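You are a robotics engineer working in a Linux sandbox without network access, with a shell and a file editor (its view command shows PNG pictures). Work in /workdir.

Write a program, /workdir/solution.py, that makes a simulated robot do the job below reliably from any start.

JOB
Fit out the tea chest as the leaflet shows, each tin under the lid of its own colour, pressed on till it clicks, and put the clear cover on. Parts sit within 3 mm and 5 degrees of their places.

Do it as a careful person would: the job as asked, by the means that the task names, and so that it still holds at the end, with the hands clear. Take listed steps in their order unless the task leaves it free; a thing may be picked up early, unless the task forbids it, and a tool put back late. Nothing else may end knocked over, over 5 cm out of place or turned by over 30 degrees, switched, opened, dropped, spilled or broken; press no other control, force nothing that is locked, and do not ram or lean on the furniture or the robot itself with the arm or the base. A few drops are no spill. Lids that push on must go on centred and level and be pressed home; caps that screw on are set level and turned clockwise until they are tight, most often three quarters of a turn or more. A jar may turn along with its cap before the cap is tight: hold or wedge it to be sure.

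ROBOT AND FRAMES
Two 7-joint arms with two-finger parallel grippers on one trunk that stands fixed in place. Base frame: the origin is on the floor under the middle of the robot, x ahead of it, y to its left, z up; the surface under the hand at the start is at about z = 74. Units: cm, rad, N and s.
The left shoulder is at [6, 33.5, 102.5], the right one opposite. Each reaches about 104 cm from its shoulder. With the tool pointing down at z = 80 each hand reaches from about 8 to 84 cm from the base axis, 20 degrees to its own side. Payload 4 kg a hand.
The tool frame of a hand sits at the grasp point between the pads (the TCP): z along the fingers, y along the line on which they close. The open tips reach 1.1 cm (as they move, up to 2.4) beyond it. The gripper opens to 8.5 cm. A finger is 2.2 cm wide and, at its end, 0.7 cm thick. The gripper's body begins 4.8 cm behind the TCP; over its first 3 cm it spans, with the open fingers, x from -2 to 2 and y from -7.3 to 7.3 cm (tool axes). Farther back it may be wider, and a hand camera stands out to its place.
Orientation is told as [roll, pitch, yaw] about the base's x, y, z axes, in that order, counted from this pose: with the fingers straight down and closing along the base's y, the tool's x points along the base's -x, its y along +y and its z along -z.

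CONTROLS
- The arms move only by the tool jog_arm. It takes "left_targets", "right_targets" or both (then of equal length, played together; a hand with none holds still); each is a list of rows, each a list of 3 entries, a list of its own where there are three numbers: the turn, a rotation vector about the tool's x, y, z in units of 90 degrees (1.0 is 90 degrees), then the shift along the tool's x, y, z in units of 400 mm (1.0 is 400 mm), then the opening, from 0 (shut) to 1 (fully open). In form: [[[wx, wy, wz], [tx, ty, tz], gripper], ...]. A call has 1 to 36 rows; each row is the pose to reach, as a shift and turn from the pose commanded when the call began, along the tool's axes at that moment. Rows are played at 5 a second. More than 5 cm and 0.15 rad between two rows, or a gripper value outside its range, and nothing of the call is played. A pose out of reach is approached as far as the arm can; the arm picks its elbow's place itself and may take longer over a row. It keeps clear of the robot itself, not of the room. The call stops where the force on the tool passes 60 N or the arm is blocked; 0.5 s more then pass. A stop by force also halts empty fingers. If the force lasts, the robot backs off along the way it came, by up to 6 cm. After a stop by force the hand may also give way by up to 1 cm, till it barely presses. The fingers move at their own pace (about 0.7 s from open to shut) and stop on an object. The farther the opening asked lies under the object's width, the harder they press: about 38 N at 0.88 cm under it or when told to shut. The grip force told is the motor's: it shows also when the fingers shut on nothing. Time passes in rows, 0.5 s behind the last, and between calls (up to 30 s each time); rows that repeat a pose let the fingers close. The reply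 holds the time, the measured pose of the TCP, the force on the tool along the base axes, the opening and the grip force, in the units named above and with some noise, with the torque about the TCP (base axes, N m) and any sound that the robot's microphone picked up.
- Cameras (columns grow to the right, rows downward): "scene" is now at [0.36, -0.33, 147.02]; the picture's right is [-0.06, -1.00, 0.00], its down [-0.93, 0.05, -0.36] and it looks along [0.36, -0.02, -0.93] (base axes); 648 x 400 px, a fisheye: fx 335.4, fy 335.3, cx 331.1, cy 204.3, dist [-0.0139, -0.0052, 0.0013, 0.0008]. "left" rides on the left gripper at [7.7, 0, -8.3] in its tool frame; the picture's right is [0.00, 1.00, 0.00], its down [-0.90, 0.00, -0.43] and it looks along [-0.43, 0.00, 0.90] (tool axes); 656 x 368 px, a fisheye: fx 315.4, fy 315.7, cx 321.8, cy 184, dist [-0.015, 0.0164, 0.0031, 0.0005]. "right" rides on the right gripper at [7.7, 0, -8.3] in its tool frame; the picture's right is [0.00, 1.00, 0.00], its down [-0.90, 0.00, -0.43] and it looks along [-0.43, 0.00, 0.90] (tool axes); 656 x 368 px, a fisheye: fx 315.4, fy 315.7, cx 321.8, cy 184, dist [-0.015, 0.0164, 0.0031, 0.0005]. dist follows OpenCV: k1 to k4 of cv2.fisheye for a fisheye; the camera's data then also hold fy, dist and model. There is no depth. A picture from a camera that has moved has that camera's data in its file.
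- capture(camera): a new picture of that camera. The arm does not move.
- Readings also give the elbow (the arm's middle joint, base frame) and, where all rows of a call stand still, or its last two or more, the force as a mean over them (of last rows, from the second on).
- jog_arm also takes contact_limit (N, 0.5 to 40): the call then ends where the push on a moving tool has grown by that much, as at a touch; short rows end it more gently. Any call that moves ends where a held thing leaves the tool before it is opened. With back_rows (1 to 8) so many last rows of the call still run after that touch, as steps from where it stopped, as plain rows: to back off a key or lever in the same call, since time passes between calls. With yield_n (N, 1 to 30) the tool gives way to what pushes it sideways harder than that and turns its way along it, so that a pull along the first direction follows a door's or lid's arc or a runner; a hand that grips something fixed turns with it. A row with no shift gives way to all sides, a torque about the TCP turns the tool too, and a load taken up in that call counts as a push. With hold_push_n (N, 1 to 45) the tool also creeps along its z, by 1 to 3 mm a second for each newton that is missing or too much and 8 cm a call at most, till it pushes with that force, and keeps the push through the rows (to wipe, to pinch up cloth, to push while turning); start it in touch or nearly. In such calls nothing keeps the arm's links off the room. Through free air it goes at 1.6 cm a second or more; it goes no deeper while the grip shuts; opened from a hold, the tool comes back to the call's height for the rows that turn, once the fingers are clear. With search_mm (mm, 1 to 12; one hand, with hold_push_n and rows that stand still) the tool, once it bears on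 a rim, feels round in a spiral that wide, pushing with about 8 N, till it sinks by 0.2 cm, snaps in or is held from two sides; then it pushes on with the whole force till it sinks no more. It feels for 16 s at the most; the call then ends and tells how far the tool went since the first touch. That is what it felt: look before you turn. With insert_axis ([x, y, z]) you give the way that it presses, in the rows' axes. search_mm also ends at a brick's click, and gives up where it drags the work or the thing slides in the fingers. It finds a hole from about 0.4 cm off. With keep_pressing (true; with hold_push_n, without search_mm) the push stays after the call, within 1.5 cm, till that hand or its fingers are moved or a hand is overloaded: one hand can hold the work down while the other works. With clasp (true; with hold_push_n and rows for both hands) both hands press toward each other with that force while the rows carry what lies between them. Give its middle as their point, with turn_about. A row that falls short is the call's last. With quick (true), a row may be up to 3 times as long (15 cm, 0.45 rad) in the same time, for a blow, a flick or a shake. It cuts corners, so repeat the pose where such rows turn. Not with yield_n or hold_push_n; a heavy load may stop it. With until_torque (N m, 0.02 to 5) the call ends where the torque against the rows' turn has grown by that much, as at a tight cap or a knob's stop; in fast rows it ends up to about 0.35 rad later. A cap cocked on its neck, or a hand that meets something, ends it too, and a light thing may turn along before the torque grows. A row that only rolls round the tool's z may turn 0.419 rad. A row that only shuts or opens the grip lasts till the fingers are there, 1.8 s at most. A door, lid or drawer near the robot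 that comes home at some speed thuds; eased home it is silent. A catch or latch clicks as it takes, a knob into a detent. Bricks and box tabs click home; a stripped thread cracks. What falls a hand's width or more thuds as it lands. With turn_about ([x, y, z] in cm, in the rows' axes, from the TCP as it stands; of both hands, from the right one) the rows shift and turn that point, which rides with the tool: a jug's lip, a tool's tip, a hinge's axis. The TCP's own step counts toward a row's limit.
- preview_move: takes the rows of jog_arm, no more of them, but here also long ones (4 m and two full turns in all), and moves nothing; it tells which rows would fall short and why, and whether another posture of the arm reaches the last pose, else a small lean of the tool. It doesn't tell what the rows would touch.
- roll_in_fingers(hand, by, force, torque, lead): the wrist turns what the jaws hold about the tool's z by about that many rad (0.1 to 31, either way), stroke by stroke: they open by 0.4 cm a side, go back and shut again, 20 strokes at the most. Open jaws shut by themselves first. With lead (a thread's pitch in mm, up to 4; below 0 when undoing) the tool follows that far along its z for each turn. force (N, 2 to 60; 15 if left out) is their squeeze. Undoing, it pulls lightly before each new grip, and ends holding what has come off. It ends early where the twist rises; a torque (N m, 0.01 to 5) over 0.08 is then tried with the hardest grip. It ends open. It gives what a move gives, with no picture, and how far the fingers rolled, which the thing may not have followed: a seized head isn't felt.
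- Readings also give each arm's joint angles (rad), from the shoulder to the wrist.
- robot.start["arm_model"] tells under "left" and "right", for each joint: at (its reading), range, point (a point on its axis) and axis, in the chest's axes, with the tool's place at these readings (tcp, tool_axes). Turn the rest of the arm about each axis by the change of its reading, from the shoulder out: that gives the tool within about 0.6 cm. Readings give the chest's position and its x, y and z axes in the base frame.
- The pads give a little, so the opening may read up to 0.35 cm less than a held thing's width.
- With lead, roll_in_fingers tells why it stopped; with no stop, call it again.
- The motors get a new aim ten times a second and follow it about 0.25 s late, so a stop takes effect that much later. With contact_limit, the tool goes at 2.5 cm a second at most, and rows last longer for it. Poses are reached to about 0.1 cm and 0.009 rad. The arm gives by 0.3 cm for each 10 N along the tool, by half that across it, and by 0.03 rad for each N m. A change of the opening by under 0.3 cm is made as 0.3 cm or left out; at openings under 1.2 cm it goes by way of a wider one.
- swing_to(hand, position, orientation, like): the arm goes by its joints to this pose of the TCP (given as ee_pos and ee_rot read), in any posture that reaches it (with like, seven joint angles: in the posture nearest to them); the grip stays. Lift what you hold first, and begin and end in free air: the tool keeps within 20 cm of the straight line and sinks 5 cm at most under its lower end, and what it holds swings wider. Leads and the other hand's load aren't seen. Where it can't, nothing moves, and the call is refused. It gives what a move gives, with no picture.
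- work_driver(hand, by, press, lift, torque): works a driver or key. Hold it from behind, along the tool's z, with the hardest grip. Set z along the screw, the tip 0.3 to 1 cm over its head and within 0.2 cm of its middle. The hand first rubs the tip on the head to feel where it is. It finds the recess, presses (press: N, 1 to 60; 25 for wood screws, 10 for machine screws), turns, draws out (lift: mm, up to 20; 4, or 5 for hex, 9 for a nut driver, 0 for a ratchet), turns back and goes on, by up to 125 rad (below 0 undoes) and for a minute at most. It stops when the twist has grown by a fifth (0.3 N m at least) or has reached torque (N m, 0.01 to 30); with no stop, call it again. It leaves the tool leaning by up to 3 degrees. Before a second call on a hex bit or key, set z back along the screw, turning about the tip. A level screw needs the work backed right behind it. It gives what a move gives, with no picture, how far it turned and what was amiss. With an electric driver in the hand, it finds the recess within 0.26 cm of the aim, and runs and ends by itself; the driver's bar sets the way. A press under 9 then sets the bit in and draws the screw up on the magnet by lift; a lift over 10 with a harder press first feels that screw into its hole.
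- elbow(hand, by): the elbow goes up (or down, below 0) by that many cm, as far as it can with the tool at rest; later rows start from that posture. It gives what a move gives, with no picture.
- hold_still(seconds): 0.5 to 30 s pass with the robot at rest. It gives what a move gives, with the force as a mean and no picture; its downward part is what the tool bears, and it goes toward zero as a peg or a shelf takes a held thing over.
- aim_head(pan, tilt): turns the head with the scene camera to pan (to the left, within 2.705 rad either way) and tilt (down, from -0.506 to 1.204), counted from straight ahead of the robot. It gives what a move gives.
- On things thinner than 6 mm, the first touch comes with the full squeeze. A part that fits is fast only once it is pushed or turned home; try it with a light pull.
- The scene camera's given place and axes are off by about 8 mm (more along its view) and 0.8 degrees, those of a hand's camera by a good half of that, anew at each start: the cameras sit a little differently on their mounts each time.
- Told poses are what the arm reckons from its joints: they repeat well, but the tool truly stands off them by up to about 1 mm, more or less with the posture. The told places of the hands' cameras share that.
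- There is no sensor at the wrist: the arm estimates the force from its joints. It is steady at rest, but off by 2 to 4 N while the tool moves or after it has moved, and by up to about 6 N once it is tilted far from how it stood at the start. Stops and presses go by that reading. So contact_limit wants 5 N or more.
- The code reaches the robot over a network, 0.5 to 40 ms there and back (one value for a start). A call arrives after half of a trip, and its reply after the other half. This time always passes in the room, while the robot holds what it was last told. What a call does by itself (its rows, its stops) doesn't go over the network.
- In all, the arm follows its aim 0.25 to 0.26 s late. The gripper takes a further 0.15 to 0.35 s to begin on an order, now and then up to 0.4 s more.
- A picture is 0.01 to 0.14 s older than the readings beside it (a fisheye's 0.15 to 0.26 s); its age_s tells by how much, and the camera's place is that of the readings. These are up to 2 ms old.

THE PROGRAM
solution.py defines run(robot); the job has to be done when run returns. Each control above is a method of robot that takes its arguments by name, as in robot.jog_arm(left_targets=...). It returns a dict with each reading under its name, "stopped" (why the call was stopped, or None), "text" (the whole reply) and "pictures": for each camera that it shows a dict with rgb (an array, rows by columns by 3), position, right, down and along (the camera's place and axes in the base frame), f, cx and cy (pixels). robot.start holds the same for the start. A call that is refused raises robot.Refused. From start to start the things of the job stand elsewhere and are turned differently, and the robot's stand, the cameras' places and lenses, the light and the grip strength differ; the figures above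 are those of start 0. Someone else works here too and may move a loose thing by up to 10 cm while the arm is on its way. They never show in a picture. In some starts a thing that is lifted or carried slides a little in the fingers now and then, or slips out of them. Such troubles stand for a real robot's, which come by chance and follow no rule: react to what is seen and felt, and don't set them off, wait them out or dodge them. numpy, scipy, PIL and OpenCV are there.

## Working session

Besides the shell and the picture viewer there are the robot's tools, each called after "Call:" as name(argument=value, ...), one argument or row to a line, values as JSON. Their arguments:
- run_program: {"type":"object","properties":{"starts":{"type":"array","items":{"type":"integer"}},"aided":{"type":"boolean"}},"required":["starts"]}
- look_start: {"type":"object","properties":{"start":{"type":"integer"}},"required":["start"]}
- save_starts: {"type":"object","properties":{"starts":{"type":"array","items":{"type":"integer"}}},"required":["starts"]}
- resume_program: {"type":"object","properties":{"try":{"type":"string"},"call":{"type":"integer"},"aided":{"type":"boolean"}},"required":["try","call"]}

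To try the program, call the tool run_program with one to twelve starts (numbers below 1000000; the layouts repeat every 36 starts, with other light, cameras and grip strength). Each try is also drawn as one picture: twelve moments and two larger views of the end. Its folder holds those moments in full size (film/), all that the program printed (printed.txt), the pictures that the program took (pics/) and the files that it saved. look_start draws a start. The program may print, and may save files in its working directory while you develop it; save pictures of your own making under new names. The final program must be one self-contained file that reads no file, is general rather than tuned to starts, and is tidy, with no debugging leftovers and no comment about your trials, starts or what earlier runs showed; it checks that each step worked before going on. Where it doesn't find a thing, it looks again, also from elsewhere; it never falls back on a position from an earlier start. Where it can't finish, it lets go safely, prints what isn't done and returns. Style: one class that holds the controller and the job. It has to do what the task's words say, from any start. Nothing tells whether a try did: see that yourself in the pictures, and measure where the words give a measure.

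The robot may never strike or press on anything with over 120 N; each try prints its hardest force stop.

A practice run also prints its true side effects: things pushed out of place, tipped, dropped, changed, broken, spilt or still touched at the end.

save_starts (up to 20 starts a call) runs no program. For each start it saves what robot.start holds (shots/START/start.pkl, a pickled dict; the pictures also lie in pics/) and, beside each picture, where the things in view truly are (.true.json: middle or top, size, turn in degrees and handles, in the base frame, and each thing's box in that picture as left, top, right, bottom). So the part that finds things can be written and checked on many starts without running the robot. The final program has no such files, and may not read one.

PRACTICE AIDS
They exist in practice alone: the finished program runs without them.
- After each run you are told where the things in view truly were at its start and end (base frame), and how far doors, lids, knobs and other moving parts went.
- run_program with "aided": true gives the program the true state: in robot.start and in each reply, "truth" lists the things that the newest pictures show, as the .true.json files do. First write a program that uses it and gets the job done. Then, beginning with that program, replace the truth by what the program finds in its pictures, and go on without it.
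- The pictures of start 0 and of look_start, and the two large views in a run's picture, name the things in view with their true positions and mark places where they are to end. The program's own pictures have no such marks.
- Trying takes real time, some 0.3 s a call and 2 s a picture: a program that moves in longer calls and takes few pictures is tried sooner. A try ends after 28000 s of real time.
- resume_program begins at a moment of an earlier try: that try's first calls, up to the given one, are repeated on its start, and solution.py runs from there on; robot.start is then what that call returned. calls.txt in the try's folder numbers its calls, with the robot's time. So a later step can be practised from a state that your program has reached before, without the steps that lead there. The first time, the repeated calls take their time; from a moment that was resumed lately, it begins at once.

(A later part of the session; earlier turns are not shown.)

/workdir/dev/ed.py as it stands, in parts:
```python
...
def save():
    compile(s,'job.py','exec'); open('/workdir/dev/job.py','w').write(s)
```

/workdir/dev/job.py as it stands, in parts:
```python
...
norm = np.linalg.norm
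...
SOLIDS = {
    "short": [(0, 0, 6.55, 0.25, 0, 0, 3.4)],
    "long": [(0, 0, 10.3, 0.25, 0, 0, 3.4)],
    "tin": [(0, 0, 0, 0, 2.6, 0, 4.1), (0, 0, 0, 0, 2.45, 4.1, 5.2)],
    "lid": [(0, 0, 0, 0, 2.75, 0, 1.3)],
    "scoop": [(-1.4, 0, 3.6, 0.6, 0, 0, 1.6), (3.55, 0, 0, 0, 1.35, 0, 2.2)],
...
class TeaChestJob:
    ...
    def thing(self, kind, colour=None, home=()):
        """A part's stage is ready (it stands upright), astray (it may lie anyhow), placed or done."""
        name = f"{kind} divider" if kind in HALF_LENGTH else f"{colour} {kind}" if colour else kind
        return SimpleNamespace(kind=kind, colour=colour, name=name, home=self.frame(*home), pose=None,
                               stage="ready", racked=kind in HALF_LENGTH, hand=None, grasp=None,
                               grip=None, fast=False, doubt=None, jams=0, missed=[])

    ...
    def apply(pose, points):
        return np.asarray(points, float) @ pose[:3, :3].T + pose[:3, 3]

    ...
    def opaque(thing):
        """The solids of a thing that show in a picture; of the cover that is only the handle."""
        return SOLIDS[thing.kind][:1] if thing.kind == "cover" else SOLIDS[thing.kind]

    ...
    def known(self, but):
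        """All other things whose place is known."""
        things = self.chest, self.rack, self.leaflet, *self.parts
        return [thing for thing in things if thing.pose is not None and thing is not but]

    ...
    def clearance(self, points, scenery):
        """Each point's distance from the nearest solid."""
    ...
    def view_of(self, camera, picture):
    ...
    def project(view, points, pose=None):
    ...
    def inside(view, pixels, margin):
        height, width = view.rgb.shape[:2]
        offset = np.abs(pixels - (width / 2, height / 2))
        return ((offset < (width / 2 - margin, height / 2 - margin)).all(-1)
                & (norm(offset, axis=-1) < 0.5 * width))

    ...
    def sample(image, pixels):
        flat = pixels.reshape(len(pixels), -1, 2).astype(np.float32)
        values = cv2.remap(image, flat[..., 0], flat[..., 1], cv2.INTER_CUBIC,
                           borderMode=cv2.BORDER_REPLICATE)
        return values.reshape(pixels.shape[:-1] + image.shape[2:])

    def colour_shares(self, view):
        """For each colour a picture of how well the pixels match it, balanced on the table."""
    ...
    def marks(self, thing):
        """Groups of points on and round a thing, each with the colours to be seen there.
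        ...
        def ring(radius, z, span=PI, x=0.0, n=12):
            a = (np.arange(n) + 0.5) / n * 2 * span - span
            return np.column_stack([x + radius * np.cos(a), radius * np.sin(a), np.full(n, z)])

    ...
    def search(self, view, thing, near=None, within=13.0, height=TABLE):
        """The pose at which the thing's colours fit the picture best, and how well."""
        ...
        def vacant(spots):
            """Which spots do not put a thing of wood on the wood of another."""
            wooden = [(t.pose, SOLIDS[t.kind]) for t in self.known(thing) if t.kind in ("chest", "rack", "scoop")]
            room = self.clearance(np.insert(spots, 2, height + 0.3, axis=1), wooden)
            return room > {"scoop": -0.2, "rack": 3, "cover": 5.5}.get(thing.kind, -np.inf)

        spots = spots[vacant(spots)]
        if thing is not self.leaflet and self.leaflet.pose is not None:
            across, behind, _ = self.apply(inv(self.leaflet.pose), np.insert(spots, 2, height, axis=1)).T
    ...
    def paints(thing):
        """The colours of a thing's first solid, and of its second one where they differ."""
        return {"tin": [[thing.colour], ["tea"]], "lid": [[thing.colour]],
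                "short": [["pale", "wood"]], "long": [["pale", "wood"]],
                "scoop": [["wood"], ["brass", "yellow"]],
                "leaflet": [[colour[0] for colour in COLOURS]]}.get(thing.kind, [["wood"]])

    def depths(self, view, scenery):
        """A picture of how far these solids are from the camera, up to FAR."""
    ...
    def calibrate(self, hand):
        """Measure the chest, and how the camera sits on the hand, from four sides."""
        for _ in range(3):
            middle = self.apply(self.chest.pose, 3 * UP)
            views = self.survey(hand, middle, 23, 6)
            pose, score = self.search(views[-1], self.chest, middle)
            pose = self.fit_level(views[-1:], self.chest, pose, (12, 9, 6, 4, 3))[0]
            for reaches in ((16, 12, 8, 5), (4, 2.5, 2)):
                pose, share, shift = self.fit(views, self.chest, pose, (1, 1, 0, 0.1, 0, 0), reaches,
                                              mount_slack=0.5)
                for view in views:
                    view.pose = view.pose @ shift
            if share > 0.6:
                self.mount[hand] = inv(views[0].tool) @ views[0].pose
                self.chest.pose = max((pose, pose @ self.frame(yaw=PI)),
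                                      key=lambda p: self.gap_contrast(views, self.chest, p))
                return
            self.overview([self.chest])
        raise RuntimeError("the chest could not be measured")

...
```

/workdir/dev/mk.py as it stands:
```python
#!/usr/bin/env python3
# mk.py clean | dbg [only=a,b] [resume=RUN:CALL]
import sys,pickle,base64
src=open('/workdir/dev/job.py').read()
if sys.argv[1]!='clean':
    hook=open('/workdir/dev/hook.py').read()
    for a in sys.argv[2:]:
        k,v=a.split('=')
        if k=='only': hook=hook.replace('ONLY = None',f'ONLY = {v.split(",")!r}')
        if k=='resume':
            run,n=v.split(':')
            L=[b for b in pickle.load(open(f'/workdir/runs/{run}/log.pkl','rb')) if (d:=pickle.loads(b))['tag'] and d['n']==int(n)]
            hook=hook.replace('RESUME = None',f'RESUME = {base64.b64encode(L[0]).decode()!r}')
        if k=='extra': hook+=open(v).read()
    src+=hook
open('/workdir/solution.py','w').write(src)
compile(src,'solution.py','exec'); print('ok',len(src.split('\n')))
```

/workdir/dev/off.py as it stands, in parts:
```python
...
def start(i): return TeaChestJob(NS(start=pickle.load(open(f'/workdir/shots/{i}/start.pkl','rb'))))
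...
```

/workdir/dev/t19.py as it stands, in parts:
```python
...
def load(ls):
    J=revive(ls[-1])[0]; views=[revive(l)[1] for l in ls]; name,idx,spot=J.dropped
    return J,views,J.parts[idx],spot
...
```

```bash
cd /workdir; sed -n 1440,1760p dev/job.py; cat dev/t42.py; cat dev/t41.py; cat dev/sum.sh
```

```text
        """Find a part that may lie anyhow; unless it stands in its place, the rack or the open, stand it up."""
        self.find_fallen(part)
        middle = self.middle(part)
        at_home = inv(self.chest.pose @ part.home) @ part.pose
        lined_up = abs(at_home[0, 0]) if part.kind in ("short", "cover") else at_home[0, 0]
        if (norm(self.apply(at_home, middle) - middle) < 0.6 and at_home[2, 2] > 0.98
                and (part.kind in ROUND or lined_up > 0.98) and part.kind != "lid" and part.doubt != "wrong"):
            part.pose = self.chest.pose @ part.home @ self.frame(*at_home[:2, 3], 0, self.figures(at_home)[3])
            part.stage = "done" if part.doubt == "unseen" else "placed"
            return
        x, y, z, yaw, _, _ = self.figures(part.pose)
        in_rack = part.kind in HALF_LENGTH and norm(self.rack.pose[:2, 3] - (x, y)) < 6
        floor, leeway = (TABLE + RACK_FLOOR, 4) if in_rack else (TABLE, 1)
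        if part.pose[2, 2] > 1 - 0.001 * leeway and abs(z - floor) < 0.1 * leeway and len(part.missed) % 3 < 2:
            part.pose, part.stage = self.frame(x, y, floor, yaw), "ready"
            return
        plan = self.plan_fetch(part) if len(part.missed) % 3 < 2 else None
        if not plan:
            self.shove(part)
            return
        hand = plan.hand
        self.take_over(hand)
        if self.pick(part, plan, plan.pick @ self.frame(z=-5)):
            if plan.passing:
                hand = self.hand_over(hand, part, plan.passing)
            if self.holds(hand):
                self.put_down(hand)
            self.park(hand)

    # ---------------------------------------------------------------- putting in place

    def measure_grip(self, view, part):
        """Find how far the part has sunk or tipped in the fingers; gives whether it was seen."""
        held = view.tool @ part.grip
        tips = self.apply(view.tool, (self.tip(part.grasp.width) - 0.5) * UP)
        pivot = inv(held) @ self.frame(*tips, self.yaw(view.tool))
        best, most = held, 0.5
        for sunk in (0,) if part is self.scoop else (0, 0.5, 1.0):
            pose, share, _ = self.fit([view], part, self.raised(held, -sunk),
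                                      (0.015, 0.2, 0.15, 0, 0.01, 0), (10, 6, 4, 4), pivot)
            if share > most:
                best, most = pose, share + 0.15
        part.grip[[0, 2]] = (inv(view.tool) @ best)[[0, 2]]
        return most > 0.5

    def measure_chest(self, views):
        """Refine the chest's pose; gives whether the pictures show it where it was."""
        pose, share = self.fit_level(views, self.chest, self.chest.pose, (4, 3, 2.5, 2))
        if share > 0.5:
            self.note(self.chest, pose)
        return share > 0.5

    def line_up(self, hand, part):
        """Hold the part over its place and measure both; gives the pose to bring it to, or None."""
        def effort(home):
            pose = self.chest.pose @ home @ inv(part.grip)
            twist = self.twist(hand, pose)
            return self.reach_cost(hand, pose, 5) + 0.15 * (abs(twist - now) + abs(twist - PI))

        now = self.twist(hand, self.tool(hand))
        home, chest_seen = min(self.homes(part), key=effort), False
        for attempt in range(4):
            hover = self.raised(self.chest.pose @ home @ inv(part.grip), DEPTH[part.kind] + 2.5 + 1.5 * attempt)
            if part.kind in ("lid", "cover"):
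                hover = self.raised(hover, 1.0) @ self.frame(x=-3.0 if part.kind == "lid" else 5.0)
            self.travel(hand, self.within_reach(hand, hover))
            if not self.holds(hand):
                break
            view = self.look(hand)
            seen = part.kind in HALF_LENGTH or self.measure_grip(view, part)
            chest_seen = self.measure_chest([self.past_load(view)]) or chest_seen
            target = self.chest.pose @ home
            if part.kind == "lid" and chest_seen:
                tin = self.tins[part.colour]
                pose, share = self.fit_level([view], tin, tin.pose)
                tin.pose, seen = (pose, seen) if share > SEEN else (tin.pose, False)
                target[:2, 3] = tin.pose[:2, 3]
            if not chest_seen:
                chest_seen = self.find_anywhere(hand, self.chest)
            elif seen or attempt > 1 and part.jams:
                return target
        part.jams += self.held[hand] is not None
        return None

    def holding(self, part, pose, height=0.0, shift=0.0):
        """The tool's pose with the held part this high over a pose, and shifted along its length."""
        return self.raised(pose @ self.frame(shift), height) @ inv(part.grip)

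    def height_over(self, part, pose):
        return (self.tool(part.hand) - self.holding(part, pose))[2, 3]

    def lower(self, part, target, depth):
        """Bring the held part straight down to the target; a divider goes to and fro where it enters slots."""
        sway = min(0.1 + 0.05 * part.jams, 0.2)
        poses = [self.holding(part, target, depth + (1.6 if part.kind in HALF_LENGTH else 0.6))]
        for entry in ENTRIES.get(part.kind, ()):
            poses += self.line(poses[-1], self.holding(part, target, entry + 0.1), 0.4)
            poses += [self.holding(part, target, entry + 0.1 - 0.06 * k, sway * np.sin(k * PI / 4))
                      for k in range(1, 13)]
        poses += self.line(poses[-1], self.holding(part, target, -0.03 if part is self.scoop else -0.3), 0.4)
        if self.move(part.hand, poses[0], step=1.2, rest=1):
            self.jog(part.hand, poses[1:], contact_limit=8)

    def work_home(self, divider, target):
        """Push the long divider on, to and fro, if a notch has caught; pulled out, it would take the chest along."""
        for sway in (0.2, 0.25, 0.3):
            height = self.height_over(divider, target)
            if 0.25 < height < JAMMED["long"] and self.holds(divider.hand):
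                self.jog(divider.hand, [self.holding(divider, target, z, sway * np.sin(k * PI / 4))
                                        for k, z in enumerate(np.arange(height, -0.4, -0.04))], contact_limit=22)

    def touching(self, pose, point):
        """The tool's pose, shifted so that the lowest of the shut fingertips is at this point."""
        tips = self.apply(pose, self.hand_points(0))
        return self.frame(*point - tips[tips[:, 2] < tips[:, 2].min() + 0.15].mean(0)) @ pose

    def press(self, hand, lid):
        """Press a lid home with the shut fingertips; gives whether it clicked or will sink no further.

        The push slants toward the shoulder, since the arm gives outward under it.
        """
        touch = self.touching(self.tool(hand), self.apply(lid.pose, 1.3 * UP))
        outward = self.to_wrist(hand, touch)[:2] / norm(self.to_wrist(hand, touch)[:2])
        self.set_opening(hand, 0)
        self.move(hand, self.raised(touch, 0.4), step=1.0, rest=1)
        self.move(hand, self.frame(*-0.9 * outward, -4.9) @ touch, step=0.155, contact_limit=38)
        home = self.clicked or self.state["stopped"] and abs(self.tool(hand)[2, 3] - touch[2, 3]) < 0.25
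        self.move(hand, self.raised(touch, 4), step=1.0)
        return bool(home)

    def place(self, hand, part):
        """Carry the part to the chest and put it in; if it jams, take it out again."""
        target = self.line_up(hand, part)
        if target is None:
            return
        self.clicked = False
        self.lower(part, target, DEPTH[part.kind])
        if part.kind == "long":
            self.work_home(part, target)
        if not self.holds(hand):
            return
        if self.height_over(part, target) > JAMMED[part.kind]:
            self.move(hand, self.holding(part, target, DEPTH[part.kind] + 6), step=1.0)
            part.jams += 1
            if part.jams % 2 == 0:
                part.stage = "astray"
            return
        self.release(hand, self.chest.pose @ part.home if part is self.scoop else target)
        part.fast = part.kind == "lid" and (self.press(hand, part) or self.press(hand, part))
        part.stage = "placed" if part.fast or part.kind != "lid" else "astray"

    # ---------------------------------------------------------------- checking

    def offset(self, views, part):
        """Measure a part in the chest: how far it is off its place, level and upward; None if it is not seen."""
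        pose, share = max((self.fit_level(views, part, part.pose @ self.frame(*stray), (6, 4, 3, 2), rise=0.3)
                           for stray in STRAYS.get(part.kind, [()])), key=lambda fit: fit[1])
        if share < SEEN:
            return None
        x, y, z, yaw, _, _ = self.figures(inv(self.chest.pose @ part.home) @ pose)
        part.pose = self.raised(pose, -z)
        if part.fast:
            self.tins[part.colour].pose = self.raised(part.pose, -LID_SEAT)
        return max(np.hypot(x, y), 0 if part.kind in ROUND else 3.4 * abs(np.sin(yaw))), z

    def find_caught(self, views, divider):
        """Measure a divider that is over its place but has caught on an edge; gives whether it is so."""
        home, half = self.chest.pose @ divider.home, HALF_LENGTH[divider.kind]
        guesses = [home @ self.frame(z=z + half * abs(pitch), pitch=pitch)
                   for z in (0, 1.7) for pitch in (0, 0.1, -0.1, 0.26, -0.26)]
        pose, share, _ = max((self.fit(views, divider, guess, (0.5, 0.2, 0.3, 0.02, 0.03, 0), (6, 4, 3, 2))
                              for guess in guesses), key=lambda fit: fit[1])
        if share > 0.6:
            divider.pose = pose
        return share > 0.6

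    def adjust(self, part):
        """Set a part right where it stands in the chest: the long divider, a tin, or a lid with its tin."""
        hand, home = part.hand, self.chest.pose @ part.home
        part.pose = self.frame(*self.figures(part.pose)[:4])
        target = self.frame(*home[:3, 3], self.figures(part.pose if part.kind in ROUND else home)[3])
        plan = SimpleNamespace(hand=hand, pick=part.pose @ part.grasp.pose, grasp=part.grasp,
                               opening=part.grasp.width + 1.0)
        if self.grab(part, plan):
            if part.kind == "long":
                self.work_home(part, target)
            else:
                self.move(hand, self.raised(self.tool(hand), 0.6))
                self.lower(part, target, 0)
            self.release(hand, target)

    def nudge(self, scoop):
        """Push the scoop to its place with an edge of the shut fingertips, dipped into its bowl."""
        def effort(hand, pose):
            room = self.clearance(self.apply(push @ pose, self.hand_points(0)), self.scenery(scoop)).min()
            return (self.reach_cost(hand, pose, 4) + 0.15 * abs(self.twist(hand, pose) - PI)
                    + 10 * max(0, -room) + 0.5 * (hand != scoop.hand))

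        target = self.chest.pose @ scoop.home
        way = (target - scoop.pose)[:3, 3]
        push = self.frame(*way * (1 + BOWL_PLAY / norm(way)))
        dips = [self.touching(scoop.pose @ self.frame(roll=0.35 * s) @ self.frame(yaw=turn) @ TOOL_DOWN,
                              self.apply(scoop.pose, (3.55, -0.41 * s, 1.85)))
                for s in (-1, 1) for turn in (-PI / 2, PI / 2)]
        hand, dip = min(itertools.product(SIDE, dips), key=lambda option: effort(*option))
        self.take_over(hand)
        scoop.hand, self.opening[hand] = hand, 0
        self.travel(hand, self.raised(dip, 3))
        if self.move(hand, dip, step=0.4, contact_limit=8):
            self.move(hand, push @ dip, step=0.15, contact_limit=8)
            scoop.pose = target
        self.move(hand, self.raised(dip, 4), step=1.0)

    def check(self, part):
        """See from two sides that a part sits in its place, and set it right if it is only shifted or caught."""
        self.take_over(part.hand)
        movable = part.kind in ROUND or part is self.scoop
        doubt, caught = "unseen", False
        for attempt in range(5):
            views = [self.look_at(part.hand, part, 19 + attempt, aside) for aside in (-5, 5)]
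            if not self.measure_chest(views):
                self.find_anywhere(part.hand, self.chest)
                continue
            offset = self.offset(views, part)
            seated = offset and (offset[1] < SEATED or part.fast)
            if seated and offset[0] < (0.17 if movable and attempt < 3 else 0.3):
                part.stage = "done"
                return
            doubt = "wrong" if offset else doubt
            caught = part.kind in HALF_LENGTH and attempt > 0 and self.find_caught(views, part)
            if caught and part.kind == "short":
                part.stage = "ready"
                return
            if attempt < 4 and (caught or seated and movable):
                (self.nudge if part is self.scoop else self.adjust)(part)
        if caught:
            raise RuntimeError("the long divider is stuck")
        if not part.fast:
            part.stage, part.doubt = "astray", doubt

    def inspect(self):
        """See that nothing in the chest was pushed off its place by what came after it."""
        views = self.survey(self.scoop.hand, self.apply(self.chest.pose, 4 * UP), 23, 6)
        chest_seen = self.measure_chest(views)
        for part in (*self.lids.values(), self.scoop):
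            offset = self.offset(views, part) if chest_seen else None
            part.stage = "done" if offset and offset[0] < 0.22 and offset[1] < SEATED else "placed"
        for part in (*self.lids.values(), self.scoop):
            self.install(part)

    # ---------------------------------------------------------------- the job

    def bring(self, part):
        """Take an upright part to its place; if it does not get there, set it down on the table."""
        plan = self.approach(part)
        if plan and self.pick(part, plan):
            if part.grasp.direct:
                self.place(plan.hand, part)
            if self.holds(plan.hand):
                self.put_down(plan.hand)
        elif len(part.missed) % 3 == 2 and not part.racked:
            part.stage = "astray"

    def stand_down(self):
        """Set down whatever is held and take both hands out of the way."""
        for hand in sorted(SIDE, key=lambda hand: self.held[hand] is not None):
            try:
                if self.holds(hand):
                    self.put_down(hand)
                self.park(hand)
            except self.robot.Refused as trouble:
                print(f"The {hand} arm stays where it is:", trouble)

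    def install(self, part):
        """Get a part into its place, going on from wherever it ends up if it slips or jams."""
        for _ in range(20):
            try:
                if part.stage == "astray":
                    self.recover(part)
                elif part.stage == "ready":
                    self.bring(part)
                if part.stage == "placed":
                    self.check(part)
            except self.robot.Refused:
                self.stand_down()
            if part.stage in ("placed", "done"):
                return
            if any(self.held.values()):
                break
        raise RuntimeError(f"the {part.name} could not be put in its place")

    def take_stock(self):
        missing = self.overview([self.leaflet, self.chest, self.rack, *self.parts[4:]])
        if missing:
            raise RuntimeError("not found: " + ", ".join(t.name for t in missing))
        for hand in ("right", "left"):
            self.calibrate(hand)
        self.find("left", self.leaflet)

    def run(self):
        try:
            self.take_stock()
            for part in self.parts[:-1]:
                self.install(part)
            self.inspect()
            self.install(self.cover)
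        except (RuntimeError, self.robot.Refused) as trouble:
            print("Stopped:", trouble)
        self.stand_down()
        left = [part.name for part in self.parts if part.stage != "done"]
        print("Not done: " + ", ".join(left) if left else "The tea chest is fitted out.")


def run(robot):
    TeaChestJob(robot).run()
import sys; sys.path.insert(0,'/workdir/dev')
from off import *
NAME={"tea chest":"chest","tea scoop":"scoop","clear chest cover":"cover"}
ids=sorted(int(d) for d in os.listdir('/workdir/shots'))[int(sys.argv[1])::2]
casts=[];low={}
for i in ids:
    J=start(i)
    for cam in ('scene','left','right'):
        v=J.view_of(cam,J.robot.start['pictures'][cam]); sh=J.colour_shares(v)
        log=np.log(cv2.GaussianBlur(v.rgb,(0,0),0.7)+6); on=sh['table']>0.8
        c=[np.median((log[...,0]-log[...,1])[on]),np.median((log[...,2]-log[...,1])[on]),np.median(log.mean(2)[on]),on.mean()]
        casts.append((*np.round(c,2),i,cam))
        T=json.load(open(f'/workdir/shots/{i}/pics/000_{cam}.true.json')); T=T if isinstance(T,list) else T['things']
        for t in T:
            n=t['name']; th=getattr(J,NAME[n]) if n in NAME else J.tins[n.split()[0]] if n.endswith('tea tin') else J.lids[n.split()[0]] if n.endswith('tin lid') else None
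            if th is None: continue
            c3=np.array(t['centre']); px=J.project(v,c3[None])
            if cam!='scene' and (th.kind=='chest' or not J.inside(v,px,45)[0] or J.hidden(v.pose[:3,3],c3+np.array([(0,0,0),(3,0,0),(-3,0,0),(0,3,0),(0,-3,0)]),v.fingers).any()): continue
            if cam=='scene' and th.kind!='tin' and th.kind!='lid': continue
            p,s=J.search(v,th,c3); d=norm(p[:2,3]-c3[:2]); low.setdefault((cam=='scene',th.name),[]).append(s)
            if cam!='scene' and (s<0.6 or d>3): print(i,cam,th.name,round(s,2),round(d,1),'cast',np.round(c,2),flush=True)
pickle.dump(casts,open(f'/tmp/casts{sys.argv[1]}.pkl','wb'))
for k in sorted(low): print(k,len(low[k]),np.percentile(low[k],(0,10,50)).round(2))
import sys; sys.path.insert(0,'/workdir/dev')
from off import *
# t41 run:call ... : picture and table/wood shares
ims=[]
for a in sys.argv[1:]:
    run,n=a.split(':'); J,v=at(run,int(n)); s=J.colour_shares(v)
    m=(255*np.dstack([s['pale']+s['white'],s['table'],s['wood']])).clip(0,255).astype(np.uint8)
    log=np.log(cv2.GaussianBlur(v.rgb,(0,0),0.7)+6); red,blue=log[...,0]-log[...,1],log[...,2]-log[...,1]
    g=(red<0)&(log.mean(2)>3.8); print(a,'greenish median',np.median(red[g]).round(2),np.median(blue[g]).round(2),np.median(log.mean(2)[g]).round(2),g.mean().round(2))
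    ims.append(np.hstack([v.rgb[:368,:648,::-1].astype(np.uint8),m[:368,:648]]))
cv2.imwrite('/tmp/a.png',np.vstack(ims))
#!/bin/bash
# short digest of a run's log: odd events only
for d in "$@"; do echo "#### $d"; python3 - "$d" <<'P'
import sys,re
L=open(f'/workdir/runs/{sys.argv[1]}/log.txt').read().split('\n')
cur='stock'; n={}; offs={}
for l in L:
    if l.startswith('==='): cur=l[4:]; n[cur]=dict(look=0,find=0,pd=0,adj=0); offs[cur]=[]
    elif cur in n:
        if '] look' in l: n[cur]['look']+=1
        if 'find>' in l or '(look_at)' in l and False: n[cur]['find']+=1
        if 'put_down>move' in l: n[cur]['pd']+=1
        if l.startswith('    offset'): m=re.search(r' (None|[\d.,+e-]+) \(',l); offs[cur].append(m.group(1).replace('0.','.'))
    if l.startswith(('LOST','Stopped','Trace','   FOUND','   FETCH','   SHOVE','   MISSED','The l','The r')): print('  ',l.strip()[:130])
    if '!!' in l and 'held thing left' not in l and 'contact_limit' not in l and 'hold_push' not in l and 'heard' not in l.split('!!')[1][:8]: print('     ',l.split(' L ')[0].split(' R ')[0].strip(),l.split('!!')[1][:110])
    m=re.search(r'grip .* (True|False) change \((\S+) (\S+) (\S+) \| (\S+) (\S+) (\S+)\)',l)
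    if m and (m.group(1)=='False' or max(abs(float(m.group(i))) for i in (2,3,4))>0.25 or abs(float(m.group(6)))>2): print('  ',cur,'::',l.strip())
print('  '+'; '.join(f"{k.split(' (')[0].replace(' divider','')}@{k.split('call ')[1][:-1]} L{v['look']}{' PD%d'%v['pd'] if v['pd'] else ''} {'/'.join(o.split(',')[0] for o in offs[k])}" for k,v in n.items() if v['look']>4 or k.startswith('insp')))
P
done
```

```bash
cd /workdir; cat dev/off.py; cat > dev/t43.py <<'E'
import sys; sys.path.insert(0,'/workdir/dev')
from off import *
ims=[]
for i in (155,162):
    J=start(i); cam='left'
    v=J.view_of(cam,J.robot.start['pictures'][cam]); sh=J.colour_shares(v)
    T=json.load(open(f'/workdir/shots/{i}/pics/000_{cam}.true.json')); T=T if isinstance(T,list) else T['things']
    im=v.rgb[...,::-1].astype(np.uint8).copy()
    for t in T:
        if 'tin' in t['name']: print(i,t['name'],t['centre'])
        if t['name']=='white tea tin':
            c3=np.array(t['centre']); p,s=J.search(v,J.tins['white'],c3); print('found',p[:3,3],s)
            a=J.project(v,c3[None])[0]; b=J.project(v,p[None,:3,3]+(0,0,2.6))[0]
            cv2.circle(im,tuple(a.astype(int)),5,(0,255,0),2); cv2.circle(im,tuple(b.astype(int)),5,(0,0,255),2)
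    m=(255*np.dstack([sh['white'],sh['table'],sh['tea']])).clip(0,255).astype(np.uint8)
    ims.append(np.hstack([im,m]))
cv2.imwrite('/tmp/a.png',np.vstack(ims))
E
python3 dev/t43.py
```

```text
import sys,pickle,json,glob,time; sys.path.insert(0,'/workdir/dev')
import numpy as np, cv2
from types import SimpleNamespace as NS
import job; from job import *
np.set_printoptions(precision=2,suppress=True,linewidth=170)
def start(i): return TeaChestJob(NS(start=pickle.load(open(f'/workdir/shots/{i}/start.pkl','rb'))))
def draw(J,view,kind,pose,im=None,s=2,col=None):
    if im is None: im=cv2.resize((255*(view.rgb[:,:,::-1]/255.)**0.75).astype(np.uint8),None,fx=s,fy=s,interpolation=cv2.INTER_CUBIC)
    if kind is None: return im
    e=J.outline(kind,J.apply(inv(pose),view.pose[:3,3]))
    for u,k in zip(J.project(view,J.apply(pose,e[:,:3])),e[:,9]):
        cv2.circle(im,tuple(int(round(x*16)) for x in (u+0.5)*s-0.5),12,col or [(255,0,255),(255,255,0),(0,255,255),(0,255,0),(0,0,255)][int(k)],-1,cv2.LINE_AA,4)
    return im
import os
def logs(run):
    """snapshots of a run; looks get .view and .J"""
    d=f'/workdir/runs/{run}'; L=[pickle.loads(b) for b in pickle.load(open(d+'/log.pkl','rb'))]
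    files=[f for f in sorted(glob.glob(d+'/pics/*.png'),key=lambda f:int(os.path.basename(f).split('_')[0])) if not os.path.basename(f).startswith('000')]
    looks=[l for l in L if l['tag']=='look']
    for l,f in zip(looks[::-1],files[::-1]): l['file']=f
    return L
def revive(l,cls=None):
    J=TeaChestJob.__new__(cls or TeaChestJob); J.__dict__.update(pickle.loads(pickle.dumps(l['job']))); J.state=l['state']; J.truth=l['truth']
    if 'file' not in l: return J
    return J,J.view_of(l['camera'],dict(l['lens'],rgb=cv2.imread(l['file'])[:,:,::-1]))
def at(run,n): return revive([l for l in logs(run) if l['tag']=='look' and l['n']==n][0])

def truth_of(J,th,pose):
    n={"chest":"tea chest","scoop":"tea scoop","cover":"clear chest cover","tin":f"{th.colour} tea tin","lid":f"{th.colour} tin lid","long":"long divider","short":"short divider"}.get(th.kind)
    c=[t for t in J.truth or [] if t['name']==n]
    if not c: return None
    mid=J.apply(pose,(0,0,max(s[6] for s in SOLIDS[th.kind])/2)); t=min(c,key=lambda t:norm(mid-t['centre']))
    return (mid-t['centre'])@pose[:3,:3], t
_revive=revive
def revive(l,cls=None):
    r=_revive(l,cls); J=r[0] if isinstance(r,tuple) else r
    J.__dict__.setdefault('searches',0)
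    for p in J.parts+[J.chest,J.rack,J.leaflet]:
        p.__dict__.setdefault('doubt',None); p.__dict__.setdefault('fast',False); p.__dict__.setdefault('missed',[])
        if not hasattr(p,'stage'): p.stage='done' if p.done else 'ready'; p.racked=p.kind in HALF_LENGTH and p.grasp is None
    return r

_revive2=revive
def revive(l,cls=None):
    r=_revive2(l,cls); J=r[0] if isinstance(r,tuple) else r
    if not hasattr(J,'table'): J.table=J.apply(J.leaflet.pose,TABLE_FROM_LEAFLET) if J.leaflet.pose is not None else np.array([60,0,74.])
    return r
155 red tea tin [67.0, 40.7, 76.6]
155 green tea tin [73.9, 10.1, 76.6]
155 yellow tea tin [40.9, 13.8, 76.6]
155 blue tea tin [42.4, 38.7, 76.6]
155 white tea tin [51.7, 3.8, 76.6]
found [40.56 13.92 74.  ] 0.8946379270620687
155 purple tea tin [37.3, 26.5, 76.6]
155 red tin lid [55.0, -26.1, 74.6]
155 green tin lid [35.1, -43.1, 74.6]
155 yellow tin lid [71.0, -16.4, 74.6]
162 red tea tin [33.3, 42.1, 76.6]
162 green tea tin [40.6, 2.7, 76.6]
162 yellow tea tin [29.4, 14.1, 76.6]
162 blue tea tin [41.1, 24.6, 76.6]
162 white tea tin [54.0, 21.0, 76.6]
found [40.72 25.   74.  ] 0.9114597140492616
162 purple tea tin [51.7, 37.4, 76.6]
162 red tin lid [51.8, -26.7, 74.6]
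162 green tin lid [44.0, -47.9, 74.6]
162 yellow tin lid [57.6, -16.6, 74.6]
```

View /tmp/a.png

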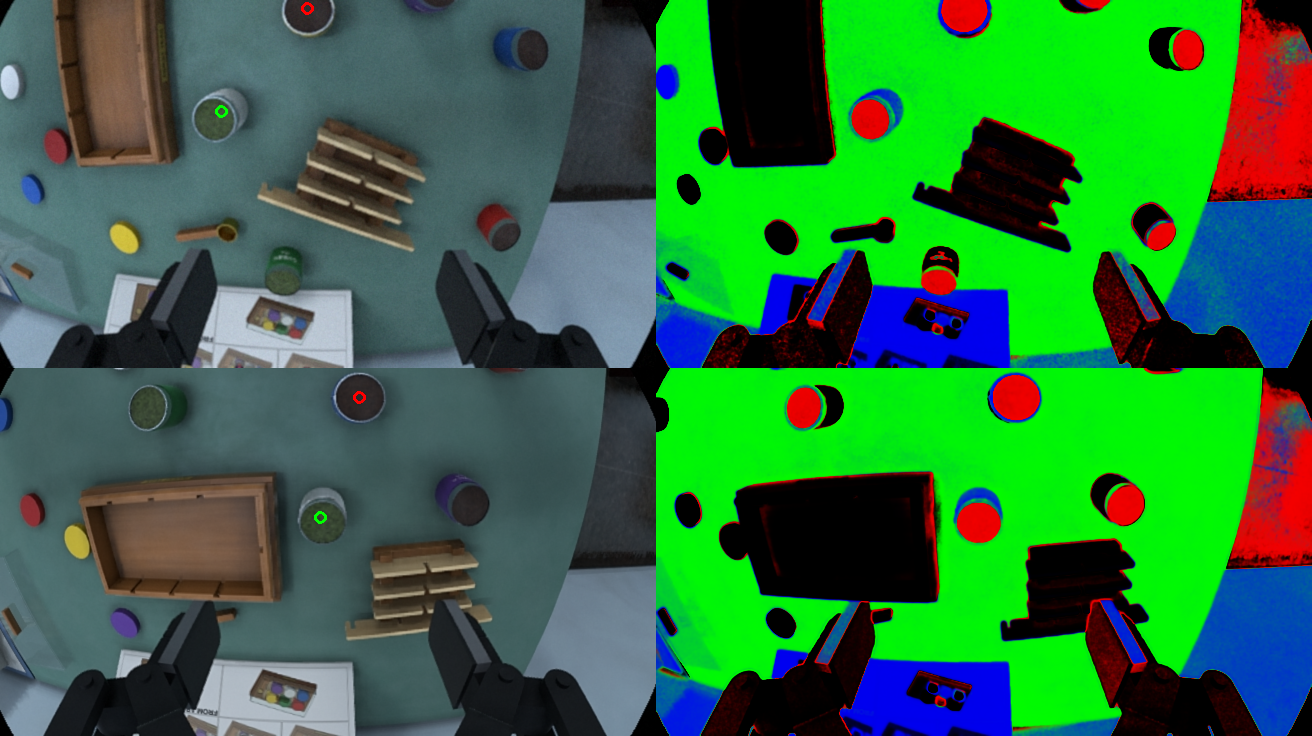

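```bash
cd /workdir; cp dev/job.py dev/job_v10.py; cat > /tmp/e.py <<'E'
import sys; sys.path.insert(0,'/workdir/dev'); import ed; from ed import *
rep('''            """Which spots do not put a thing of wood on the wood of another."""
            wooden = [(t.pose, SOLIDS[t.kind]) for t in self.known(thing) if t.kind in ("chest", "rack", "scoop")]
            room = self.clearance(np.insert(spots, 2, height + 0.3, axis=1), wooden)
            return room > {"scoop": -0.2, "rack": 3, "cover": 5.5}.get(thing.kind, -np.inf)

        spots = spots[vacant(spots)]
''','''            """Which spots do not put the thing on another that it could be taken for."""
            alike = ("tin",) if thing.kind == "tin" else ("chest", "rack", "scoop")
            others = [(t.pose, SOLIDS[t.kind]) for t in self.known(thing) if t.kind in alike]
            room = self.clearance(np.insert(spots, 2, height + 0.3, axis=1), others)
            return room > {"tin": 1, "scoop": -0.2, "rack": 3, "cover": 5.5}.get(thing.kind, -np.inf)

        spots = spots[vacant(spots)]
        if thing.kind == "tin":
            # Right under the camera a tin hides its coloured side.
            spots = spots[norm(spots - eye[:2], axis=1) > 2.6 + 0.12 * (eye[2] - height)]
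''')
rep('''            pose, score = self.search(views[-1], self.chest, middle)
''','''            pose = self.search(views[-1], self.chest, middle)[0]
''')
save()
E
python3 /tmp/e.py; python3 dev/t43.py | grep found; (timeout 550 python3 dev/t42.py 0 > /tmp/o0.txt &  timeout 550 python3 dev/t42.py 1 > /tmp/o1.txt; wait); cat /tmp/o0.txt /tmp/o1.txt
```

```text
found [52.08  3.56 74.  ] 0.8566047347307882
found [53.92 21.24 74.  ] 0.8850007380756969
2 left scoop 0.65 4.9 cast [-0.3  -0.01  4.57  0.52]
6 left white tin 0.38 9.8 cast [-0.35 -0.06  4.85  0.53]
110 left blue tin 0.07 17.1 cast [-0.35 -0.03  4.6   0.52]
116 right scoop 0.41 6.4 cast [-0.29 -0.05  4.65  0.51]
120 left red tin 0.47 0.8 cast [-0.27 -0.06  4.58  0.51]
150 left white tin 0.46 10.8 cast [-0.31  0.03  4.59  0.54]
156 left red tin 0.1 11.8 cast [-0.27 -0.04  4.54  0.47]
192 left red tin 0.1 14.6 cast [-0.28 -0.04  4.51  0.47]
196 left white tin 0.69 10.4 cast [-0.32 -0.05  4.51  0.46]
(False, 'blue tin') 38 [0.07 0.95 0.97]
(False, 'cover') 8 [0.89 0.91 0.96]
(False, 'green lid') 35 [0.98 0.98 0.99]
(False, 'green tin') 36 [0.92 0.95 0.97]
(False, 'purple tin') 40 [0.89 0.96 0.97]
(False, 'red lid') 36 [0.91 0.96 0.98]
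(False, 'red tin') 34 [0.1  0.69 0.93]
(False, 'scoop') 27 [0.41 0.83 0.92]
(False, 'white tin') 37 [0.38 0.8  0.88]
(False, 'yellow lid') 51 [0.9  0.97 0.98]
(False, 'yellow tin') 28 [0.7  0.74 0.81]
(True, 'blue tin') 36 [0.94 0.95 0.97]
(True, 'green lid') 36 [0.97 0.98 0.99]
(True, 'green tin') 36 [0.73 0.95 0.97]
(True, 'purple tin') 36 [0.91 0.92 0.96]
(True, 'red lid') 36 [0.89 0.9  0.92]
(True, 'red tin') 36 [0.73 0.89 0.93]
(True, 'white tin') 36 [0.84 0.86 0.9 ]
(True, 'yellow lid') 36 [0.96 0.97 0.98]
(True, 'yellow tin') 36 [0.15 0.71 0.8 ]
9 left purple tin 0.08 2.5 cast [-0.32  0.    4.58  0.56]
109 left yellow tin 0.58 0.4 cast [-0.29 -0.09  4.72  0.5 ]
117 left purple tin 0.07 3.4 cast [-0.26 -0.06  4.56  0.54]
147 left purple tin 0.58 1.2 cast [-0.31 -0.06  4.62  0.48]
187 left green tin 0.06 15.5 cast [-0.32 -0.01  4.8   0.51]
(False, 'blue tin') 28 [0.94 0.96 0.97]
(False, 'cover') 9 [0.91 0.93 0.95]
(False, 'green lid') 37 [0.9  0.98 0.99]
(False, 'green tin') 45 [0.06 0.92 0.97]
(False, 'purple tin') 32 [0.07 0.84 0.97]
(False, 'red lid') 42 [0.93 0.94 0.97]
(False, 'red tin') 48 [0.77 0.85 0.95]
(False, 'scoop') 31 [0.72 0.86 0.93]
(False, 'white tin') 56 [0.82 0.85 0.9 ]
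(False, 'yellow lid') 48 [0.92 0.97 0.98]
(False, 'yellow tin') 20 [0.58 0.67 0.81]
(True, 'blue tin') 36 [0.03 0.81 0.95]
(True, 'green lid') 36 [0.84 0.98 0.99]
(True, 'green tin') 36 [0.41 0.96 0.97]
(True, 'purple tin') 36 [0.66 0.94 0.96]
(True, 'red lid') 36 [0.9  0.91 0.92]
(True, 'red tin') 36 [0.83 0.91 0.93]
(True, 'white tin') 36 [0.87 0.88 0.91]
(True, 'yellow lid') 36 [0.85 0.96 0.97]
(True, 'yellow tin') 36 [0.1  0.63 0.83]
```

```bash
cd /workdir; cat > dev/t44.py <<'E'
import sys; sys.path.insert(0,'/workdir/dev')
from off import *
ids=sorted(int(d) for d in os.listdir('/workdir/shots'))
acc={}
for i in ids[::2]:
    J=start(i)
    for cam in ('scene','left'):
        v=J.view_of(cam,J.robot.start['pictures'][cam]); sh=J.colour_shares(v)
        T=json.load(open(f'/workdir/shots/{i}/pics/000_{cam}.true.json')); T=T if isinstance(T,list) else T['things']
        for t in T:
            if t['name']!='yellow tea tin': continue
            c3=np.array(t['centre'])
            if cam!='scene' and not J.inside(v,J.project(v,c3[None]),45)[0]: continue
            p,s=J.search(v,J.tins['yellow'],c3)
            if norm(p[:2,3]-c3[:2])>3: continue
            for k,(pts,names) in enumerate(J.marks(J.tins['yellow'])):
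                px=J.project(v,J.apply(p,pts))
                for n in sh: acc.setdefault((cam,k,n),[]).append(J.sample(sh[n],px).mean())
for k in sorted(acc):
    if np.mean(acc[k])>0.02: print(k,np.round(np.percentile(acc[k],(0,10,50,90,100)),2))
E
python3 dev/t44.py
```

```text
('left', 0, 'tea') [0.66 0.9  0.94 0.95 0.95]
('left', 0, 'wood') [0.04 0.05 0.05 0.07 0.08]
('left', 1, 'brass') [0.01 0.17 0.39 0.56 0.66]
('left', 1, 'wood') [-0.    0.    0.01  0.05  0.24]
('left', 1, 'yellow') [0.33 0.44 0.58 0.72 0.83]
('left', 2, 'pale') [0.   0.   0.   0.01 0.41]
('left', 2, 'table') [0.48 0.79 0.95 0.96 0.97]
('left', 2, 'tea') [0.01 0.01 0.02 0.04 0.14]
('left', 2, 'white') [0.01 0.01 0.02 0.04 0.17]
('scene', 0, 'dark') [-0.    0.02  0.07  0.23  0.81]
('scene', 0, 'tea') [0.09 0.72 0.87 0.92 0.93]
('scene', 0, 'wood') [0.   0.04 0.06 0.08 0.09]
('scene', 1, 'brass') [0.09 0.17 0.34 0.43 0.52]
('scene', 1, 'wood') [-0.    0.01  0.01  0.08  0.22]
('scene', 1, 'yellow') [0.05 0.53 0.64 0.78 0.81]
('scene', 2, 'pale') [-0.    0.    0.    0.13  0.34]
('scene', 2, 'table') [0.12 0.65 0.95 0.98 1.  ]
('scene', 2, 'tea') [-0.01  0.    0.02  0.15  0.24]
('scene', 2, 'white') [0.   0.01 0.02 0.04 0.07]
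```

```bash
cd /workdir; grep -n "colour" dev/job.py | grep -v '"""' | head -40; cat dev/t39.py
```

```text
129:    def thing(self, kind, colour=None, home=()):
131:        name = f"{kind} divider" if kind in HALF_LENGTH else f"{colour} {kind}" if colour else kind
132:        return SimpleNamespace(kind=kind, colour=colour, name=name, home=self.frame(*home), pose=None,
313:    def colour_shares(self, view):
337:    # ---------------------------------------------------------------- finding things by colour
357:                    (np.vstack([ring(2.6, z, 1.0, n=5) for z in (0.6, 2.0, 3.4)]), [thing.colour]),
360:            return [(np.r_[ring(2.3, 1.3), ring(1.0, 1.3, n=4)], [thing.colour]),
389:        shares = self.colour_shares(view)
438:            # Right under the camera a tin hides its coloured side.
466:        return {"tin": [[thing.colour], ["tea"]], "lid": [[thing.colour]],
469:                "leaflet": [[colour[0] for colour in COLOURS]]}.get(thing.kind, [["wood"]])
486:        A colour says nothing where a known thing has it too.
488:        shares = self.colour_shares(view)
489:        others = [(sum(self.paints(t), ["brass"] * (t.colour == "yellow")),
1517:                tin = self.tins[part.colour]
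1606:            self.tins[part.colour].pose = self.raised(part.pose, -LID_SEAT)
import sys; sys.path.insert(0,'/workdir/dev')
from off import *
import glob,pickle,os,importlib
cls=importlib.import_module(sys.argv[1]).TeaChestJob
rng=np.random.default_rng(1); low={}
for r in sorted(glob.glob('/workdir/runs/02[3459]_*'))[int(sys.argv[2])::2]:
    run=os.path.basename(r); L=logs(run); l=[l for l in L if l['tag']=='look'][0]; J,v=revive(l,cls); J2=revive([d for d in L if d['tag']=='install'][0])
    for a,b in zip([J.leaflet,J.chest,J.rack,*J.parts[4:]],[J2.leaflet,J2.chest,J2.rack,*J2.parts[4:]]):
        for k in range(3 if a.kind in('scoop','cover','rack') else 1):
            J.table=J.table+np.r_[rng.uniform(-.4,.4,2),0]
            p,s=J.search(v,a); d=norm((p-b.pose)[:2,3]); low.setdefault(a.kind,[]).append(s)
            if d>4 or s<0.58: print(run,a.name,round(s,2),round(d,1),flush=True)
        J.note(a,p)
print({k:np.sort(v)[[0,1,2,len(v)//2]].round(2).tolist() for k,v in low.items()})
```

```bash
cd /workdir; cat > /tmp/e.py <<'E'
import sys; sys.path.insert(0,'/workdir/dev'); import ed; from ed import *
rep('''        if thing.kind == "tin":
            return [(np.r_[ring(1.9, 5.1)''','''        paint = self.paints(thing)[0]
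        if thing.kind == "tin":
            return [(np.r_[ring(1.9, 5.1)''')
rep('''for z in (0.6, 2.0, 3.4)]), [thing.colour]),''','''for z in (0.6, 2.0, 3.4)]), paint),''')
rep('''ring(1.0, 1.3, n=4)], [thing.colour]),''','''ring(1.0, 1.3, n=4)], paint),''')
rep('''        return {"tin": [[thing.colour], ["tea"]], "lid": [[thing.colour]],
''','''        own = ["yellow", "brass"] if thing.colour == "yellow" else [thing.colour]
        return {"tin": [own, ["tea"]], "lid": [own],
''')
rep('''        others = [(sum(self.paints(t), ["brass"] * (t.colour == "yellow")),
                   self.depths(view, [(t.pose, self.opaque(t))])) for t in self.known(part)]
''','''        others = [(sum(self.paints(t), []), self.depths(view, [(t.pose, self.opaque(t))])) for t in self.known(part)]
''')
save()
E
python3 /tmp/e.py; (timeout 560 python3 dev/t39.py job 0 > /tmp/o0.txt 2>&1 &  timeout 560 python3 dev/t39.py job 1 > /tmp/o1.txt 2>&1; wait); cat /tmp/o0.txt /tmp/o1.txt; python3 dev/mk.py dbg
```

```text
{'leaflet': [0.75, 0.77, 0.78, 0.87], 'chest': [0.73, 0.73, 0.73, 0.78], 'rack': [0.79, 0.79, 0.79, 0.83], 'tin': [0.84, 0.86, 0.86, 0.94], 'lid': [0.89, 0.9, 0.91, 0.97], 'scoop': [0.65, 0.65, 0.65, 0.78], 'cover': [0.8, 0.8, 0.8, 0.91]}
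{'leaflet': [0.73, 0.76, 0.8, 0.86], 'chest': [0.73, 0.75, 0.75, 0.78], 'rack': [0.79, 0.79, 0.79, 0.83], 'tin': [0.81, 0.83, 0.86, 0.94], 'lid': [0.9, 0.91, 0.91, 0.97], 'scoop': [0.66, 0.66, 0.66, 0.78], 'cover': [0.72, 0.73, 0.73, 0.91]}
ok 1939
```

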